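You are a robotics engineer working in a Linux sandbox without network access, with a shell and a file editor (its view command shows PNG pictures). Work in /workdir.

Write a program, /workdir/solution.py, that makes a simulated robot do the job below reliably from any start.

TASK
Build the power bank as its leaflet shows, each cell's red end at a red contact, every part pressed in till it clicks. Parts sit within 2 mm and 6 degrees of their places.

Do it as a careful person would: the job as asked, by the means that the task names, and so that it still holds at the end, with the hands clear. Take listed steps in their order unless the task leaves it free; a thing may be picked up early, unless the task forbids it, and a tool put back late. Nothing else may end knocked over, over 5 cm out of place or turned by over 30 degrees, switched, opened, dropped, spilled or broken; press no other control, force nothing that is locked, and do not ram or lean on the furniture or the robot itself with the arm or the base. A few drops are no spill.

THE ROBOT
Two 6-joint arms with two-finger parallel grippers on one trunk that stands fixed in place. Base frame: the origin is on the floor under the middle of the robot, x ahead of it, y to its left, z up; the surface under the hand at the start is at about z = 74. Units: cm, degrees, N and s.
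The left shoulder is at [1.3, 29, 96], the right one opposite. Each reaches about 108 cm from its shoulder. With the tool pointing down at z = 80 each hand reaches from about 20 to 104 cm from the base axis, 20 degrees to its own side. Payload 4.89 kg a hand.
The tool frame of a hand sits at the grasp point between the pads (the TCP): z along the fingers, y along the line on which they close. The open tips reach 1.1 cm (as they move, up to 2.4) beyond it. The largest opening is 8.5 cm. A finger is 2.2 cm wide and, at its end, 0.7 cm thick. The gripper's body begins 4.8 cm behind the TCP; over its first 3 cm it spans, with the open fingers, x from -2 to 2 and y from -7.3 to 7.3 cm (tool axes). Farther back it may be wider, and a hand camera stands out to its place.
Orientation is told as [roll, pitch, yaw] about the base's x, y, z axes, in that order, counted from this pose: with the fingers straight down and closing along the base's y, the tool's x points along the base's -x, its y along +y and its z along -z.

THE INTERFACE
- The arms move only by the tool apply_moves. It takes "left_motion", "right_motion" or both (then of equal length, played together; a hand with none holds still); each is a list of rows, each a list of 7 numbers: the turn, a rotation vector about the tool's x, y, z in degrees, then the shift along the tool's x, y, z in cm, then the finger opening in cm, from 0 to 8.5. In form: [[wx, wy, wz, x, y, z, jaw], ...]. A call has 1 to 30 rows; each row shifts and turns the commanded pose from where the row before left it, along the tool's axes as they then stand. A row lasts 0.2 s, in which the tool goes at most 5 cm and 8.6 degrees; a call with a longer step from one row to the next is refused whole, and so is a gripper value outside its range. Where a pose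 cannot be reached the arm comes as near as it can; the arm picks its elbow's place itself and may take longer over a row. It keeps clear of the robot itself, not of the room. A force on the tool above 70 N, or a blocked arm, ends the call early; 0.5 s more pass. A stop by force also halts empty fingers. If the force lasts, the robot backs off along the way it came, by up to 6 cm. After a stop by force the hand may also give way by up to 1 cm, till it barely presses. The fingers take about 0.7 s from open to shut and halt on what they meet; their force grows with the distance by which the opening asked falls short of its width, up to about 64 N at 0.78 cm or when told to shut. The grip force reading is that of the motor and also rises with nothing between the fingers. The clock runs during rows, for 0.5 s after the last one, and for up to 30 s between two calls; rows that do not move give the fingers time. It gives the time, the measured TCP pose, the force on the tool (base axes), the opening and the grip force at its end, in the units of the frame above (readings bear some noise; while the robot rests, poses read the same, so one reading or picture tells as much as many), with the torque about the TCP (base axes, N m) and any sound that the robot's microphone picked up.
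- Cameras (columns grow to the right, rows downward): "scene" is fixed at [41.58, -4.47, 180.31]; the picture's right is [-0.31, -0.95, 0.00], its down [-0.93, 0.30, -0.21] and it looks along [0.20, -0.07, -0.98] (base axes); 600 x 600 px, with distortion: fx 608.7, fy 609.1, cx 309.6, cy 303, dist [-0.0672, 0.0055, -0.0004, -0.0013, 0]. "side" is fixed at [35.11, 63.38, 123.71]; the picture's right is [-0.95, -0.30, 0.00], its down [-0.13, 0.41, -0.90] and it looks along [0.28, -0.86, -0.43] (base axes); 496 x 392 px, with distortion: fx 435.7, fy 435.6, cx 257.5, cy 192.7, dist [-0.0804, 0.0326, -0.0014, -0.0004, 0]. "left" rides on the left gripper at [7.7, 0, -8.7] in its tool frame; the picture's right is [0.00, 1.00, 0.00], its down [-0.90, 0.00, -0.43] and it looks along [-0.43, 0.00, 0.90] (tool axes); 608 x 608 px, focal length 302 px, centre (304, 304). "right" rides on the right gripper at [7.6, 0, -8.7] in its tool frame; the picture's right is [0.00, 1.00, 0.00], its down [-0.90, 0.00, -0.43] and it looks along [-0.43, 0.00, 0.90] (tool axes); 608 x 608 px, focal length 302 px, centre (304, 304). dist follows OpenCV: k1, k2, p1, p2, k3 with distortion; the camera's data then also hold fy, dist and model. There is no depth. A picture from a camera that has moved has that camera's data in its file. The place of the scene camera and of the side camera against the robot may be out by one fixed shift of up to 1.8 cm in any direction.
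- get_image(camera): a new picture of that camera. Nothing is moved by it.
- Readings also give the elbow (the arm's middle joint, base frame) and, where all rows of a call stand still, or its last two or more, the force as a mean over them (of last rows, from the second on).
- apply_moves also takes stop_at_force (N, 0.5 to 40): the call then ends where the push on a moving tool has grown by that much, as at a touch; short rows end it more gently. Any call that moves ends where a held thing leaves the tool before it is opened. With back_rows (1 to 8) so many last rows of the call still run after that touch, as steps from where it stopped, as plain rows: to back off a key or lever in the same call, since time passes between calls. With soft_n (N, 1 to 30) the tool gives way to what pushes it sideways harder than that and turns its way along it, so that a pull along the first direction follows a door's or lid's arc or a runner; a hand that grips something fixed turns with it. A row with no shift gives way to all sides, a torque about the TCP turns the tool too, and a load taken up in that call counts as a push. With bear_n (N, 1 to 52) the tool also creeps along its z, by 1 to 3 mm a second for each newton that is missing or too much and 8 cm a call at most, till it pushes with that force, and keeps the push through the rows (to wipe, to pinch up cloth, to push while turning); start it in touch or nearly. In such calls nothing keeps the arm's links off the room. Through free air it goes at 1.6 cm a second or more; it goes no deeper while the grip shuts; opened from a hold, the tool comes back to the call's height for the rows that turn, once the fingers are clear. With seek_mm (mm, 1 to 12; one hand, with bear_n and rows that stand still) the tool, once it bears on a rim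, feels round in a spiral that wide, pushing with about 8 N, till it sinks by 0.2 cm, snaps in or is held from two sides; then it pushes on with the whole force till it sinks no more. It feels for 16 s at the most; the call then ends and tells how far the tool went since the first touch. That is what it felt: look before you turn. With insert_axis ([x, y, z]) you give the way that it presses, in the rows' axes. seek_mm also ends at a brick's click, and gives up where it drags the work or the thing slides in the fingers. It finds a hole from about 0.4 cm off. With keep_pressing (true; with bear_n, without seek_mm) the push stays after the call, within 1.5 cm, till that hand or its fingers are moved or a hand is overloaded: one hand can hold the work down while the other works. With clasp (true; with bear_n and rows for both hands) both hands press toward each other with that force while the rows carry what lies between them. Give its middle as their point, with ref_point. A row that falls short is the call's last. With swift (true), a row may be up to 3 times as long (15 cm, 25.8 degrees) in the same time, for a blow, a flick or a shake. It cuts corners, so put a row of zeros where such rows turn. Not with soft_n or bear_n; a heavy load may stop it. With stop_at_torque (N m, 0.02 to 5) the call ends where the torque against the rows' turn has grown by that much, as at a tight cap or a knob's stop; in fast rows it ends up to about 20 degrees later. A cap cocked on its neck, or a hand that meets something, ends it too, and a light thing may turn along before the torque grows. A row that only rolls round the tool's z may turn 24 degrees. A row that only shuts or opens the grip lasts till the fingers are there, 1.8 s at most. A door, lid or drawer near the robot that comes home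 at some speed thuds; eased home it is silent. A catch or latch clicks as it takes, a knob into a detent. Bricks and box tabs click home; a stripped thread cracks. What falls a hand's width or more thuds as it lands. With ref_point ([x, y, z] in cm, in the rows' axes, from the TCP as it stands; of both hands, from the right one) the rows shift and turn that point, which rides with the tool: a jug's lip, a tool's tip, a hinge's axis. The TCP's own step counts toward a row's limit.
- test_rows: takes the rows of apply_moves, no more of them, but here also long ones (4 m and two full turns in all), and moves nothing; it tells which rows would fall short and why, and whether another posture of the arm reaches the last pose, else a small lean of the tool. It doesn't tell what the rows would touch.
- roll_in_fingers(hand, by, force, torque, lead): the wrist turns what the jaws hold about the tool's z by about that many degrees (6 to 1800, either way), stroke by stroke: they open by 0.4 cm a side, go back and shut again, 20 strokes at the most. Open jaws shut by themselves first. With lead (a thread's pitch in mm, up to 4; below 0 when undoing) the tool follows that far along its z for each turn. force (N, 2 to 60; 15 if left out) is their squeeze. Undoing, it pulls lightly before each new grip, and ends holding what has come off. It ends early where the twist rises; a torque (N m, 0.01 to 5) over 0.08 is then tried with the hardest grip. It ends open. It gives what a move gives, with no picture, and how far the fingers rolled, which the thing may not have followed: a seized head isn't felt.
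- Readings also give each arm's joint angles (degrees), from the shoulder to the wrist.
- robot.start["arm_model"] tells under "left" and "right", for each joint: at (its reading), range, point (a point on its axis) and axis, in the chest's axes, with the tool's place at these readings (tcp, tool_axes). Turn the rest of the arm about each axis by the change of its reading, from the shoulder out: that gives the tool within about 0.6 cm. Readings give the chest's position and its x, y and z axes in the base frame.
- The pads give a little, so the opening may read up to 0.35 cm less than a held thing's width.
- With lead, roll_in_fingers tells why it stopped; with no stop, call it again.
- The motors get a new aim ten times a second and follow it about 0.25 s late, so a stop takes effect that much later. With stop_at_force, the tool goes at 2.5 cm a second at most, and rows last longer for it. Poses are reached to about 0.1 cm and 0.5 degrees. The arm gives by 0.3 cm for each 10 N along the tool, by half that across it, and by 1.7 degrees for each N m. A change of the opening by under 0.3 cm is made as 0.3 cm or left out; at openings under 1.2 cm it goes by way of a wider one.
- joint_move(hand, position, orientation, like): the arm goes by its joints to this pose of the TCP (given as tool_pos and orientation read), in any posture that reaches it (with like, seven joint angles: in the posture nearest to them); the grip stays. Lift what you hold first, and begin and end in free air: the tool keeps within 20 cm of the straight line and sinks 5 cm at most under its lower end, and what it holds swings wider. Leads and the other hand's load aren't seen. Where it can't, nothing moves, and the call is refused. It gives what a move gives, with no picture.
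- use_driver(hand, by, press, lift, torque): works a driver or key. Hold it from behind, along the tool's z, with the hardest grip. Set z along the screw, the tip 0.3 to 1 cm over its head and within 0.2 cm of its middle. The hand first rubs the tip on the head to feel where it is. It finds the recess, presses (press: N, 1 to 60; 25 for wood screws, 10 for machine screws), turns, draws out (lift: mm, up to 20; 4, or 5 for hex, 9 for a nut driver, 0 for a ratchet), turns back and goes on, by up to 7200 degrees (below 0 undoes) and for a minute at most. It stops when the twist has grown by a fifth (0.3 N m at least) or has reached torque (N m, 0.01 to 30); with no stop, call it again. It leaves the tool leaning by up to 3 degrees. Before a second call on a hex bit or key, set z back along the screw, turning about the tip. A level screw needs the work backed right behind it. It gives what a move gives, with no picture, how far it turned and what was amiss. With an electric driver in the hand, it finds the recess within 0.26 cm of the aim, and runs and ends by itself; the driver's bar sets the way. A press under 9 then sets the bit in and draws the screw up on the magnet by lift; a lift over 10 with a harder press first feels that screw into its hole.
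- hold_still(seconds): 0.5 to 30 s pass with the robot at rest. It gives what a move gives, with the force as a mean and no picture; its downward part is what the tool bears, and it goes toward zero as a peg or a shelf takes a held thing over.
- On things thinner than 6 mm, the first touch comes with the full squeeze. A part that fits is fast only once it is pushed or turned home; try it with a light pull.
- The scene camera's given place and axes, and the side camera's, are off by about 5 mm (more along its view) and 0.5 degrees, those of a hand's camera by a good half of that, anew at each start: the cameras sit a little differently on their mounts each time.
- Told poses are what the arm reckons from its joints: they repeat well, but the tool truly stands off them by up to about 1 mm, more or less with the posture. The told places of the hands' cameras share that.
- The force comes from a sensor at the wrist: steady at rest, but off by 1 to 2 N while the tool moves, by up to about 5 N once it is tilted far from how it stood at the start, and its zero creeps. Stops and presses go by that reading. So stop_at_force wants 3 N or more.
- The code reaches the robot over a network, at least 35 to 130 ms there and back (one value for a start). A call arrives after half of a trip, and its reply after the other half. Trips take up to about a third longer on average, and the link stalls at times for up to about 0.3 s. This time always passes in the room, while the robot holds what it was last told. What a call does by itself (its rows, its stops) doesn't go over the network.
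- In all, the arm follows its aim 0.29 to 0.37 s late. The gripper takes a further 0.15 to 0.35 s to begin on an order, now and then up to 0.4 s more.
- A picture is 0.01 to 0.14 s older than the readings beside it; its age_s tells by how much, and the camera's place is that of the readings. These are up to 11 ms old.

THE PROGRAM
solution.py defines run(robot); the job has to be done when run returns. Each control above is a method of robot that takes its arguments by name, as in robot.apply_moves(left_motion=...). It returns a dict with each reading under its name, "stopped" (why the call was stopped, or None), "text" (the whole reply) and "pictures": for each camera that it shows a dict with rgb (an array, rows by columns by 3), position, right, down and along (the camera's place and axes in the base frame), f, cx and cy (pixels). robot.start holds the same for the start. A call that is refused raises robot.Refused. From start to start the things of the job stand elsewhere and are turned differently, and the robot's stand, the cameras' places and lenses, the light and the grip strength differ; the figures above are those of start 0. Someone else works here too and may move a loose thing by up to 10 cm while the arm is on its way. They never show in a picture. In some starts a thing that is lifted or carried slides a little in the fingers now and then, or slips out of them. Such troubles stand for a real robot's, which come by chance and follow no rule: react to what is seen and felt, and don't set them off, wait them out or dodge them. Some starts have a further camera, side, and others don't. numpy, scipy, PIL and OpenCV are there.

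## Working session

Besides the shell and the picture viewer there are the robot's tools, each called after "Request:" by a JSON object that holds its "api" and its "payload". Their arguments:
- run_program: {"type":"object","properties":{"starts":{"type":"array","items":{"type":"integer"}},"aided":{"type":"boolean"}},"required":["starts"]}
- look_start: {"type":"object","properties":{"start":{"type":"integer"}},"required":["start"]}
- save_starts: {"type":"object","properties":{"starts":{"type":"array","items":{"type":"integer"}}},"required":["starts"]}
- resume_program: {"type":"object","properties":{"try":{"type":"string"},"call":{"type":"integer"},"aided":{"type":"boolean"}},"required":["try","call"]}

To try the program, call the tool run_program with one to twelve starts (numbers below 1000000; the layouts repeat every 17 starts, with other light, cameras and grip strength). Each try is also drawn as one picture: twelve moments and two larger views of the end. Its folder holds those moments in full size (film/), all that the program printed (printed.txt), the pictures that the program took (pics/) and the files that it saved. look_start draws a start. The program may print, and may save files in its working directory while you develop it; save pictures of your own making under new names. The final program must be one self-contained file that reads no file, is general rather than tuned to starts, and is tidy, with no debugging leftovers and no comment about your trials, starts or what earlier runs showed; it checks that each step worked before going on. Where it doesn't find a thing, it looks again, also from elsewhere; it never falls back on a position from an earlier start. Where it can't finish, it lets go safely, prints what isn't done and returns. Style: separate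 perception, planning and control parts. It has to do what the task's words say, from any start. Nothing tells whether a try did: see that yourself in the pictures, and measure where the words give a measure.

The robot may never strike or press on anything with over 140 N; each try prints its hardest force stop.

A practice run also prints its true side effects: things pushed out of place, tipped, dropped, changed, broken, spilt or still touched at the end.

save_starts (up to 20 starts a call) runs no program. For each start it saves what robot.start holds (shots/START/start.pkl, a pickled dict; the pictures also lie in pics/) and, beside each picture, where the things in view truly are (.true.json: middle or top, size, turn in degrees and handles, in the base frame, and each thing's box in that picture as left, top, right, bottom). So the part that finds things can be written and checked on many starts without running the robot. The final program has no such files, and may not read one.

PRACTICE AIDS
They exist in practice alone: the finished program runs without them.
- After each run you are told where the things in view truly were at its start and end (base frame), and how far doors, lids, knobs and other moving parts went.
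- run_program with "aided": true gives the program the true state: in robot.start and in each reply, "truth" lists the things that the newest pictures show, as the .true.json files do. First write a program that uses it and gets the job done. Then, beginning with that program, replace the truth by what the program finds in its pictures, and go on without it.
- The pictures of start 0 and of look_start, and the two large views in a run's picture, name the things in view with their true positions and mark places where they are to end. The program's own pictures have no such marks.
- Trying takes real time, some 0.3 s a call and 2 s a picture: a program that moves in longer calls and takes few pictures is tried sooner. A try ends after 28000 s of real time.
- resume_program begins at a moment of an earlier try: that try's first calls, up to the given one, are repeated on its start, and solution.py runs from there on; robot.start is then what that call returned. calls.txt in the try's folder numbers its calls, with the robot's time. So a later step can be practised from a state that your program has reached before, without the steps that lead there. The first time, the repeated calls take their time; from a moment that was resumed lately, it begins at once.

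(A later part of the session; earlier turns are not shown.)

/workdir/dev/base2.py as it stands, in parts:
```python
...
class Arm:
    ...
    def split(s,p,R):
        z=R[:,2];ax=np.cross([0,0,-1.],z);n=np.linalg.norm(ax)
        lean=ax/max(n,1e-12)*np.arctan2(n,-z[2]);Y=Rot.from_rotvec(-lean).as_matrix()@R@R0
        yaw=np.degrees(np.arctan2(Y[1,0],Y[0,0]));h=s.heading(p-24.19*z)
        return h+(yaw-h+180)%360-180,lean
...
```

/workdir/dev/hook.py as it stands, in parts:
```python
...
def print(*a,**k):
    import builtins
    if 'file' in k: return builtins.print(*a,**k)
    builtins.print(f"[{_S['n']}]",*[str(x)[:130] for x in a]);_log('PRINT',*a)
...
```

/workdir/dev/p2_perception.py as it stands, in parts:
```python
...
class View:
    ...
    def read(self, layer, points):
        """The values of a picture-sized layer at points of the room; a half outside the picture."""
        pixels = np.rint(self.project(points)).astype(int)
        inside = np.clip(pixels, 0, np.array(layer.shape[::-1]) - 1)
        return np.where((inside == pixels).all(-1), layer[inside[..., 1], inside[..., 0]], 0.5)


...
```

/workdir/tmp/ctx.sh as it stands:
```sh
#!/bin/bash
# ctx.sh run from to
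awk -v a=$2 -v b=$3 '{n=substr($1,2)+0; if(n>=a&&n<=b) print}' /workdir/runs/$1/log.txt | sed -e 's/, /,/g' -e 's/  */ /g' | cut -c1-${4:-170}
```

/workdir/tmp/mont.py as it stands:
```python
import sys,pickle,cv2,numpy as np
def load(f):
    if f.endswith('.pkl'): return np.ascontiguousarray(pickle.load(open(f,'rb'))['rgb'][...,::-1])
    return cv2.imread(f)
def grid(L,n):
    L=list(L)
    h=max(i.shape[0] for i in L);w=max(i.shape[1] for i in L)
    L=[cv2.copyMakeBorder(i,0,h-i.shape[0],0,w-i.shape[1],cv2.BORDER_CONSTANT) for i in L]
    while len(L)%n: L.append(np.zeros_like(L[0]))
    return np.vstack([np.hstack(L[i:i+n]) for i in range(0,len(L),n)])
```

```bash
cd /workdir && tmp/ctx.sh 016_start16 369 399 150 | grep -v "PRINT\|sight"; echo; tmp/ctx.sh 016_start1 399 413 150| grep -v PRINT; echo;  tmp/ctx.sh 016_start3 648 668 150| grep -v PRINT; grep -h "survey" runs/016_start3/log.txt | cut -c1-330 | head -2
```

```text
[369] r 10 [72.04,-30.4,80.4] [-0.1,0.1,-90.0] tip 4.34 F [0.1,0.3,1.1] w 5.24 0.1 
[371] r 3 [72.24,-23.55,80.3] [-0.1,0.0,-90.5] tip 4.24 F [0.2,0.0,0.7] w 5.24 0.1 
[372] fit control board [370,372] (72.20,-23.61,75.29) y-90.4 p-0.6 r-0.5 [0.8 0.73] err [ 0.01 -0. 0.04] -0.4 tilt 0 
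[373] r 3 [72.23,-23.62,78.13] [-0.1,0.1,-90.5] tip 2.07 F [-0.1,-0.1,0.9] w 5.24 0.0 
[374] r 2 [72.23,-23.62,78.14] [-0.1,0.1,-90.5] tip 2.08 F [0.5,-0.3,0.6] w 5.24 0.0 
[375] r 3 [72.24,-23.59,78.28] [-0.2,0.1,-90.5] tip 1.97 F [-0.9,0.3,3.6] w 3.64 0.6 
[376] r 2 [72.24,-23.59,78.28] [-0.2,0.1,-90.5] tip 1.97 F [-1.2,-0.1,3.7] w 3.64 1.0 
[377] r 5 [72.23,-23.6,82.93] [-0.1,0.1,-90.5] tip 6.62 F [0.5,0.1,0.4] w 3.64 0.1 
[378] r 4 [72.14,-30.61,80.41] [-0.1,0.1,-90.5] tip 4.35 F [-0.2,0.5,0.3] w 5.24 0.1 
[380] r 3 [72.08,-23.57,80.27] [-0.1,0.1,-90.5] tip 4.21 F [0.1,0.0,0.8] w 5.24 0.1 
[381] fit control board [379,381] (72.08,-23.59,75.31) y-90.5 p-0.5 r-0.1 [0.8 0.77] err [-0.02 0.01 0.06] 0.5 tilt 0 
[382] r 3 [72.09,-23.56,78.09] [-0.1,0.1,-90.5] tip 2.03 F [0.0,0.1,0.6] w 5.24 0.0 
[383] r 2 [72.1,-23.56,78.11] [-0.1,0.1,-90.5] tip 2.05 F [-0.5,0.3,0.6] w 5.24 0.0 
[384] r 3 [72.08,-23.56,78.31] [0.2,-0.1,-90.5] tip 1.98 F [-0.5,0.3,1.6] w 3.47 0.4 stopped in row 3 (right hand): the held thing left the tool; the 
[385] r 2 [72.09,-23.56,78.32] [0.3,0.0,-90.5] tip 1.99 F [-0.5,0.3,1.3] w 3.47 0.2 
[386] r 5 [72.06,-23.58,82.91] [0.3,0.0,-90.5] tip 6.58 F [0.4,-0.2,0.1] w 3.47 0.0 
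[387] r 4 [72.03,-30.62,80.38] [-0.2,0.0,-90.5] tip 4.31 F [-0.1,0.5,0.6] w 5.21 0.1 
[389] r 3 [71.89,-23.58,80.31] [-0.2,-0.1,-90.5] tip 4.24 F [-0.1,-0.4,0.6] w 5.21 0.1 
[390] fit control board [388,390] (71.88,-23.57,75.33) y-90.6 p0.0 r-0.8 [0.79 0.72] err [-0.01 0.03 0.08] 0.4 tilt 0 
[391] r 3 [71.87,-23.59,78.13] [-0.2,0.0,-90.5] tip 2.06 F [0.5,-0.3,0.7] w 5.21 0.1 
[392] r 2 [71.87,-23.6,78.14] [-0.2,0.0,-90.5] tip 2.07 F [0.4,-0.3,0.6] w 5.21 0.0 
[393] r 3 [71.91,-23.6,78.14] [-0.2,-0.1,-90.5] tip 1.84 F [-0.8,0.2,1.5] w 3.72 0.3 
[394] r 2 [71.91,-23.6,78.13] [-0.2,-0.1,-90.5] tip 1.83 F [-0.6,0.2,1.5] w 3.72 0.3 
[395] r 5 [71.93,-23.57,82.91] [-0.1,0.0,-90.5] tip 6.60 F [0.5,-0.1,0.4] w 3.67 0.0 
[396] r 4 [71.8,-30.61,80.38] [-0.1,0.0,-90.5] tip 4.31 F [0.9,0.7,0.7] w 5.21 0.0 
[398] r 3 [71.69,-23.53,80.25] [-0.1,-0.1,-88.9] tip 4.18 F [-0.3,0.1,0.4] w 5.21 0.0 
[399] fit control board [397,399] (71.64,-23.56,75.23) y-88.5 p0.1 r-0.4 [0.8 0.77] err [ 0.05 0.04 -0.02] 0.5 tilt 0 

[399] r 14 [73.5,-25.9,80.4] [0.1,-0.1,-93.8] tip 4.00 F [-0.5,-1.5,-0.3] w 2.31 0.1 
[400] sight fuse 400 0.92 (74.51,-18.64,74.60) y89. | 0.91 (80.06,-18.65,74.60) y89.
[401] r 3 [74.51,-19.18,80.22] [0.0,0.2,-90.4] tip 3.82 F [0.1,-1.5,-1.1] w 2.31 0.0 
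[402] fit fuse [400,402] (74.51,-18.62,74.57) y-90.3 p0.7 r-0.2 [0.92 0.9 ] err [-0.09 0.07 -0.03] -0.3 tilt 0 
[403] r 3 [74.5,-19.12,78.35] [0.0,0.1,-90.4] tip 1.95 F [-0.1,-1.9,-0.1] w 2.31 0.1 
[404] r 2 [74.5,-19.12,78.36] [0.0,0.1,-90.4] tip 1.96 F [-0.3,-1.7,-0.3] w 2.31 0.0 
[405] r 3 [74.53,-19.12,78.5] [0.0,0.2,-90.4] tip 2.10 F [-0.6,-1.5,4.1] w 0.0 9.9 
[406] r 2 [74.53,-19.12,78.5] [0.0,0.2,-90.4] tip 2.10 F [-0.8,-1.6,4.7] w 0.0 10.2 
[407] r 3 [74.53,-19.12,78.54] [0.0,0.2,-90.4] tip 2.13 F [-0.2,-1.5,0.4] w 0.81 0.0 
[408] r 5 [74.57,-19.11,82.91] [-0.1,0.2,-90.4] tip 6.50 F [-0.6,-0.1,-1.0] w 0.81 0.0 
[409] r 4 [74.51,-26.17,80.39] [0.0,0.2,-90.4] tip 3.99 F [-0.7,-0.6,-0.2] w 2.28 0.0 
[410] sight fuse 410 0.92 (74.53,-18.63,74.60) y90. | 0.91 (80.09,-18.66,74.60) y89
[411] r 3 [74.58,-19.1,80.26] [-0.1,-0.1,-89.9] tip 3.86 F [-0.5,-0.9,-0.7] w 2.28 0.0 
[412] fit fuse [410,412] (74.56,-18.63,74.48) y-90.0 p0.1 r0.3 [0.91 0.89] err [-0.05 0.07 -0.12] -0.0 tilt 0 
[413] r 3 [74.58,-19.09,78.21] [-0.1,0.0,-89.9] tip 1.81 F [-0.2,-0.9,-0.2] w 2.28 0.0 

[648] fit power button [646,648] (48.67,-3.79,74.10) y-96.9 p-0.5 r0.3 [0.92 0.9 ] err [0.07 0.01 0.1 ] 13.1 tilt 0 
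[649] r 3 [48.68,-3.76,77.23] [0.1,0.1,-97.0] tip 0.83 F [0.6,-1.5,0.1] w 2.39 0.0 
[650] r 2 [48.68,-3.76,77.24] [0.1,0.1,-97.0] tip 0.84 F [0.5,-1.4,0.3] w 2.39 0.1 
[651] r 3 [48.69,-3.76,77.24] [-0.3,-0.2,-97.0] tip 0.83 F [-0.1,-1.1,0.6] w 1.2 17.0 
[652] r 3 [48.66,-3.76,78.7] [-0.3,-0.2,-97.0] tip 2.29 F [-0.3,-0.8,0.5] w 1.2 16.1 
[653] r 8 [34.97,-26.8,82.97] [0.2,-0.1,-95.0] tip 6.56 F [-0.1,-1.0,-0.2] w 1.2 16.5 
[654] fit power button [654] (34.99,-26.79,79.82) y-95.0 p-0.1 r0.2 [0.67] err [0.08 0.01 0.12] 13.0 tilt 1 inhand (-0.01,0.00,-3.15) y0.0 p0.0 r-0.0
[654] fit top cover [654] (34.45,-15.34,77.22) y-94.7 p-0.0 r0.0 [0.85] err [ 0.05 0.06 -0.13] 0.3 tilt 0 
[655] r 2 [35.35,-23.0,82.1] [-0.1,-0.3,-94.6] tip 5.69 F [-0.2,-0.9,0.3] w 0.81 0.1 stopped in row 2 (right hand): the held thing left the tool; the 
[656] r 2 [35.34,-23.01,82.09] [-0.1,-0.1,-94.6] tip 5.68 F [-0.4,-1.1,0.3] w 0.81 0.2 
[657] r 3 [35.34,-23.01,82.09] [-0.1,-0.1,-94.6] tip 5.68 F [-0.3,-0.9,0.4] w 2.21 0.0 
[658] r 2 [35.34,-23.0,83.25] [-0.1,-0.1,-94.6] tip 6.84 F [-0.8,-1.0,-0.3] w 2.21 0.0 
[659] r 4 [34.75,-30.0,80.41] [-0.1,-0.1,-94.6] tip 4.02 F [-0.3,-0.7,0.6] w 2.48 0.0 
[660] sight power button 660 
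[661] r 4 [34.77,-29.99,90.38] [-0.1,-0.1,-94.6] tip 13.99 F [-0.4,-0.8,0.5] w 2.48 0.0 
[662] sight power button 662 
[663] r 13 [48.02,-28.98,97.94] [0.0,-0.1,0.0] tip 21.55 F [-0.1,-0.9,0.1] w 2.48 0.1 
[665] r 7 [73.09,-29.07,97.97] [0.0,-0.1,0.0] tip 21.58 F [-0.6,-1.1,0.4] w 2.48 0.1 
[667] r 5 [59.97,-36.07,101.9] [0.0,-0.2,-0.1] tip 25.51 F [0.0,-0.9,0.8] w 2.48 0.0 
[668] l 7 [47.92,12.99,97.95] [0.0,0.1,-0.3] tip 21.54 F [-0.4,0.5,0.2] w 1.47 0.0 
[10] survey wall -60.0 top cov (76,-40) white b (54,-17) grey mi (49,-39) cell (66,12) (66,2) (70,2) (62,2) (62,20) (40,0) (58,2) (83,15) control (73,-12) torch m (70,-7) power b (49,-4) display (75,-8) fuse (70,-18) (75,-18) window  (75,-24)
[672] survey wall -60.0 power b (54,36)
```

```bash
cd /workdir && cat > tmp/sumlog.py <<'E'
"""sumlog.py runprefix: snap forces, odd fits, slips"""
import sys,re,glob,numpy as np
for d in sorted(glob.glob(f'/workdir/runs/{sys.argv[1]}*')):
    T={int(l.split()[0]):float(l.split()[1]) for l in open(d+'/calls.txt')}
    L=open(d+'/log.txt').read().split('\n');step='';sn=[];odd=[];fm=0;g=0
    for l in L:
        if not l: continue
        n=int(l[1:l.index(']')])
        if '=====' in l: step=l.split()[2];fm=0;nm=l.split()[-2][:3]
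        m=re.search(r'tip (\S+) F \[(.*?)\] w (\S+) (\S+)',l)
        if m:
            F=eval(m[2]);fm=max(fm,F[2])
            if 'snap' in l: sn.append(f'{nm}{fm:.0f}')
            if float(m[4])<2: g=n
            if 'left the tool' in l: odd.append(f'[{n}]SLIP {nm} tip{m[1]}')
        m=re.search(r'fit (.*?) \[.*?\] (\(.*?\)).*?\[(.*?)\] err \[(.*?)\] (\S+) tilt (\d+)(.*)',l)
        if m:
            e=np.array(m[4].split(),float);s=np.array(m[3].split(),float);y=float(m[5]);t=int(m[6])
            if np.abs(e).max()>0.27 or s.min()<0.5 or (abs(y)>2.5 and 'button' not in m[1]) or (t>3 and m[1]!='cell'): odd.append(f'[{n}]{m[1].split()[-1]}{"H" if "inhand" in l else ""} e{e} y{y} t{t} s{s.min()}')
    print(d[-11:],' '.join(sn));print('   ',' '.join(odd)[:int(sys.argv[2]) if len(sys.argv)>2 else 700])
E
python3 tmp/sumlog.py 016; sed -n '/===== 12 /,/===== 13 /p' runs/016_start0/log.txt | sed -e 's/, /,/g' -e 's/  */ /g' | cut -c1-150 | tail -22
```

```text
/016_start0 cel7 cel9 cel9 cel7 mod18 she17 cel8 cel9 cel5 cel8 boa24 fus23 fus50 dis8 cov14 pan17 but26
    [14]shell e[-0.03  0.11 -0.34] y-0.2 t0 s0.88 [104]SLIP cel tip4.07 [146]SLIP cel tip2.65 [312]SLIP cel tip5.68 [325]SLIP cel tip2.82
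/016_start1 cel6 cel8 cel8 cel8 mod26 she22 cel7 cel8 cel11 cel7 boa36 fus20 fus21 dis12 cov15 pan28 but17
    [14]shell e[ 0.46  0.23 -0.32] y0.2 t0 s0.82
016_start16 cel7 cel8 cel11 cel7 mod30 she25 cel8 cel5 cel10 cel8 boa23 fus47 fus22 dis17 cov17 pan30 but26
    [129]cell e[-0.05 -9.38  0.04] y-179.9 t2 s0.73 [135]cellH e[ -0.09 -12.37   3.19] y-0.2 t1 s0.6 [137]cellH e[-0.05 -6.94  2.35] y-0.1 t1 s0.62 [145]cell e[-0.03 -7.05  0.61] y-0.1 t1 s0.72 [311]cell e[ -3.36 -17.87   0.06] y47.6 t26 s0.79 [317]cellH e[ 2.19 -5.45  5.12] y-0.1 t3 s0.65 [319]cellH e[2.19 0.08 4.33] y-0.0 t3 s0.6 [327]cell e[2.21 0.03 2.73] y-0.1 t3 s0.76 [384]SLIP boa tip1.98 [466]fuse e[-0.03 -0.13 -0.35] y0.3 t4 s0.89
/016_start2 cel10 cel13 cel8 cel13 mod24
    [14]shell e[-0.21 -0.05 -0.37] y-0.3 t0 s0.85
/016_start3 cel6 cel9 cel9 cel7 mod18 she65 cel9 cel9 cel10 cel9 boa20 fus27 fus23 dis10 cov21 pan19
    [76]shell e[ 6.83 -3.09  0.06] y1.9 t0 s0.12 [77]SLIP cel tip17.56 [90]shell e[ 6.9  -3.24  0.06] y4.1 t0 s0.13 [118]cell e[ 4.2  -0.03  0.09] y180.0 t2 s0.69 [125]cellH e[-2.68 -5.22  3.22] y-0.4 t12 s0.6 [127]cellH e[-2.18  0.16  2.39] y-0.5 t12 s0.61 [135]cell e[-2.15  0.17  0.67] y-0.5 t12 s0.71 [153]SLIP cel tip2.71 [258]SLIP she tip4.11 [655]SLIP but tip5.69
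/016_start6 cel7 cel6 cel6 cel8 mod27 she58 cel7 cel8 cel7 cel6 boa32 fus22 fus20 dis9 cov19 pan15 but22
    [14]shell e[ 0.27 -0.31 -0.45] y-0.1 t0 s0.87
[511] r 1 [45.28,-15.95,80.49] [0.2,0.0,-90.2] tip 4.08 F [-2.5,-3.6,17.4] w 1.09 50.1 
[512] r 1 [45.32,-15.95,80.34] [0.5,0.2,-90.2] tip 3.93 F [0.4,-2.6,20.0] w 1.09 50.1 
[513] r 1 [45.32,-15.95,80.32] [0.5,0.2,-90.2] tip 3.91 F [-0.5,-2.9,25.4] w 1.09 49.8 
[514] r 1 [45.34,-15.91,80.29] [0.5,0.3,-90.2] tip 3.88 F [-1.4,-2.4,29.5] w 1.09 50.8 
[515] r 1 [45.32,-15.83,80.0] [0.8,0.6,-90.2] tip 3.59 F [-1.2,1.1,31.1] w 1.09 50.8 
[516] r 1 [45.3,-15.85,79.98] [0.9,0.8,-90.2] tip 3.57 F [1.0,3.8,33.5] w 1.09 50.8 
[517] r 1 [45.29,-15.88,79.96] [0.9,0.9,-90.2] tip 3.55 F [0.4,3.3,38.8] w 1.09 51.0 
[518] r 1 [45.28,-15.91,79.97] [0.9,1.2,-90.2] tip 3.56 F [0.9,5.7,41.3] w 1.09 49.8 
[519] r 1 [45.27,-15.94,79.96] [0.9,1.2,-90.2] tip 3.55 F [0.5,5.3,44.0] w 1.09 50.7 
[520] r 1 [45.26,-15.99,79.94] [0.9,1.3,-90.2] tip 3.53 F [-0.5,5.0,49.5] w 1.09 50.5 
[521] r 3 [45.36,-16.01,80.02] [0.8,1.7,-90.2] tip 3.61 F [-0.5,-1.0,1.6] w 1.47 0.1 
[522] r 6 [45.28,-15.96,82.59] [0.4,0.3,-90.2] tip 6.18 F [0.3,-0.9,-1.1] w 1.47 0.1 
[523] fit fuse [523] (44.85,-15.75,76.43) y-90.5 p0.4 r0.1 [0.87] err [ 0.05 -0.15 -0.27] 1.5 tilt 2 
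[523] fit grey middle shell [523] (44.09,-10.12,75.19) y-92.0 p-0.0 r0.0 [0.83] err [ 0.09 -0.02 -0.02] 0.0 tilt 0 
[524] r 2 [44.81,-16.19,82.92] [0.4,0.3,-91.7] tip 6.51 F [0.4,-0.2,-0.4] w 1.47 0.2 
[525] r 3 [44.8,-16.19,82.93] [0.4,0.3,-91.7] tip 6.53 F [0.1,-0.1,-0.3] w 0.0 51.1 
[526] r 2 [44.77,-16.18,80.7] [-0.2,0.0,-91.7] tip 4.30 F [-0.8,-0.3,5.3] w 0.0 53.5 
[527] r 1 [44.8,-16.15,80.67] [-0.2,0.1,-91.7] tip 4.27 F [-2.2,-0.9,13.5] w 0.0 53.6 
[528] r 1 [44.83,-16.08,80.63] [-0.2,0.1,-91.7] tip 4.23 F [-3.9,-1.1,19.1] w 0.0 53.4 
[529] r 1 [44.79,-16.13,80.38] [0.0,0.2,-91.7] tip 3.98 F [-2.6,-1.8,20.8] w 0.0 53.9 snap 
[530] r 4 [44.8,-16.14,82.73] [0.0,0.2,-92.2] tip 6.33 F [-0.4,-0.7,-0.6] w 0.0 51.6 
[530] ===== 13 display t=623.9
```

```bash
cd /workdir && cat > tmp/show.py <<'E'
"""show.py run:call[:cx,cy,half] ... -> a.png"""
import sys,glob,cv2,numpy as np
from mont import grid
ims=[]
for a in sys.argv[1:]:
    r,n,*c=a.split(':');f=glob.glob(f'/workdir/runs/{r}/pics/{int(n):03d}_*.png')[0];im=cv2.imread(f)
    if c: x,y,h=map(int,c[0].split(','));im=im[max(0,y-h):y+h,max(0,x-h):x+h]
    im=cv2.resize(im,(400,400),interpolation=cv2.INTER_CUBIC);cv2.putText(im,a,(4,14),0,0.45,(0,255,255),1);ims.append(im)
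while len(ims)%min(4,len(ims)): ims.append(ims[0]*0)
cv2.imwrite('/workdir/tmp/a.png',grid(ims,min(4,len(ims))))
E
cd tmp; ls ../runs/016_start3/pics | sed -n '1,6p' | tr '\n' ' '; python3 show.py 016_start3:660:304,200,130 016_start3:662:304,200,100 016_start3:157 016_start3:263
```

```text
000_left.json 000_left.png 000_right.json 000_right.png 000_scene.json 000_scene.png Traceback (most recent call last):
  File "/workdir/tmp/show.py", line 6, in <module>
    r,n,*c=a.split(':');f=glob.glob(f'/workdir/runs/{r}/pics/{int(n):03d}_*.png')[0];im=cv2.imread(f)
                          ~~~~~~~~~~~~~~~~~~~~~~~~~~~~~~~~~~~~~~~~~~~~~~~~~~~~~~~^^^
IndexError: list index out of range
```

```bash
cd /workdir; ls runs/016_start3/pics | wc -l; ls runs/016_start3/pics | sed -n '9,400p' | grep png | tr '\n' ' ' | cut -c1-500; echo; ls runs/016_start3 | grep -c pkl; tmp/ctx.sh 016_start3 74 79 140 | grep -v PRINT; tmp/ctx.sh 016_start3 256 262 150 | grep -v PRINT;  sed -n '/===== 5 /,/===== 6 /p' runs/016_start6/log.txt | sed -e 's/, /,/g' -e 's/  */ /g' | cut -c1-130 | grep -v "r [2-9] " | tail -24 | sed -n '1,7p;16,24p'
```

```text
536
002_right.png 004_right.png 008_left.png 010_left.png 015_right.png 017_right.png 038_right.png 040_right.png 042_right.png 045_right.png 047_right.png 049_right.png 052_right.png 054_right.png 056_right.png 060_left.png 063_left.png 065_left.png 067_left.png 070_left.png 072_left.png 075_left.png 077_left.png 079_left.png 082_left.png 084_left.png 091_left.png 099_left.png 1000_left.png 1002_left.png 1005_right.png 1007_right.png 1010_left.png 1012_left.png 1015_left.png 1017_left.png 1019_left

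282
[74] l 3 [40.17,0.53,78.62] [0.1,-0.1,-88.0] tip 2.20 F [0.0,0.1,-0.4] w 1.84 19.5 
[75] l 8 [42.02,-17.78,79.73] [0.2,-0.1,-89.4] tip 3.31 F [-0.3,0.5,-0.3] w 1.84 19.3 
[76] fit cell [76] (42.01,-17.71,77.62) y-89.5 p-0.5 r0.2 [0.58] err [ 0.01 -0.01 0.12] 0.5 tilt 0 inhand (-0.08,-0.01,-2.11) y-0.1 p-0.4 r-
[76] fit white bottom shell [76] (41.13,-18.59,74.01) y-93.1 p-0.0 r0.0 [0.12] err [ 6.83 -3.09 0.06] 1.9 tilt 0 
[77] l 6 [40.95,-22.07,93.97] [0.1,0.2,-89.9] tip 17.56 F [0.1,0.1,-0.2] w 1.36 0.0 thud stopped in row 6 (left hand): the held thing left t
[78] l 2 [40.96,-22.06,93.95] [0.1,0.2,-89.9] tip 17.54 F [0.1,0.3,0.3] w 1.36 0.2 
[79] l 3 [40.96,-22.06,93.95] [0.1,0.2,-89.9] tip 17.58 F [0.3,0.2,0.1] w 2.88 0.1 
[256] r 3 [49.29,-39.14,77.0] [0.0,0.1,45.6] tip 0.91 F [-1.0,-0.4,0.6] w 5.13 19.4 
[257] r 3 [49.29,-39.12,78.44] [0.0,0.1,45.5] tip 2.35 F [-1.0,-1.2,-0.8] w 5.13 20.1 
[258] r 20 [47.13,-32.46,80.26] [-0.1,0.0,4.7] tip 4.11 F [-0.5,-0.7,0.3] w 4.76 0.1 stopped in row 7 (right hand): the held thing left the tool; the 
[259] r 2 [47.13,-32.49,80.27] [0.0,0.0,4.7] tip 4.12 F [-0.7,-1.2,0.5] w 4.76 0.0 
[260] r 3 [47.12,-32.48,80.27] [0.0,0.0,4.7] tip 4.42 F [-0.6,-1.2,0.3] w 6.16 0.1 
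[261] r 2 [47.1,-32.49,81.19] [0.0,0.0,4.7] tip 5.34 F [-0.6,-0.9,0.7] w 6.16 0.0 
[262] r 3 [50.09,-32.21,85.44] [0.0,0.0,4.7] tip 9.80 F [-1.0,-0.8,0.1] w 6.97 0.2 
[248] l 1 [40.11,-21.77,79.85] [0.0,-0.3,-90.0] tip 3.45 F [-1.2,-0.1,2.0] w 0.0 45.1 
[249] l 1 [40.11,-21.78,79.81] [0.1,-0.3,-90.0] tip 3.41 F [-1.5,0.8,6.8] w 0.0 45.1 
[250] l 1 [40.13,-21.81,79.77] [0.1,-0.3,-90.0] tip 3.37 F [-2.4,1.3,12.0] w 0.0 45.3 
[251] l 1 [40.12,-21.82,79.75] [0.3,-0.3,-90.0] tip 3.35 F [-1.5,2.2,16.9] w 0.0 44.6 
[252] l 1 [40.13,-21.85,79.74] [0.3,-0.2,-90.0] tip 3.34 F [-2.3,3.5,23.3] w 0.0 45.2 
[253] l 1 [40.14,-21.86,79.74] [0.3,-0.3,-90.0] tip 3.34 F [-3.6,2.5,29.3] w 0.0 44.7 
[254] l 1 [40.12,-21.87,79.71] [0.5,-0.4,-90.0] tip 3.31 F [-3.1,3.2,35.0] w 0.0 44.9 
[263] l 3 [40.06,-24.98,82.21] [0.1,0.0,-90.0] tip 5.81 F [0.4,0.7,0.0] w 0.0 43.5 
[264] l 2 [40.08,-25.0,80.07] [0.1,0.0,-90.0] tip 3.67 F [-0.3,0.3,0.2] w 0.0 43.3 
[265] l 1 [40.11,-25.02,79.78] [0.1,0.0,-90.0] tip 3.38 F [-0.2,0.4,0.5] w 0.0 44.6 
[266] l 1 [40.12,-25.05,79.75] [0.1,0.0,-90.0] tip 3.35 F [-0.6,0.8,5.6] w 0.0 45.0 
[267] l 1 [40.14,-25.03,79.72] [0.3,-0.2,-90.0] tip 3.32 F [0.2,0.1,9.4] w 0.0 44.8 
[268] l 1 [40.12,-25.04,79.66] [0.3,-0.2,-90.0] tip 3.26 F [-0.3,0.4,14.8] w 0.0 45.0 
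[269] l 1 [40.11,-25.02,79.57] [0.3,-0.2,-90.0] tip 3.17 F [-2.2,2.6,19.8] w 0.0 45.0 snap 
[270] l 4 [40.07,-24.92,82.17] [0.1,0.0,-90.0] tip 5.77 F [0.4,-0.2,-0.1] w 0.0 43.1 
[270] ===== 6 cell t=324.2
```

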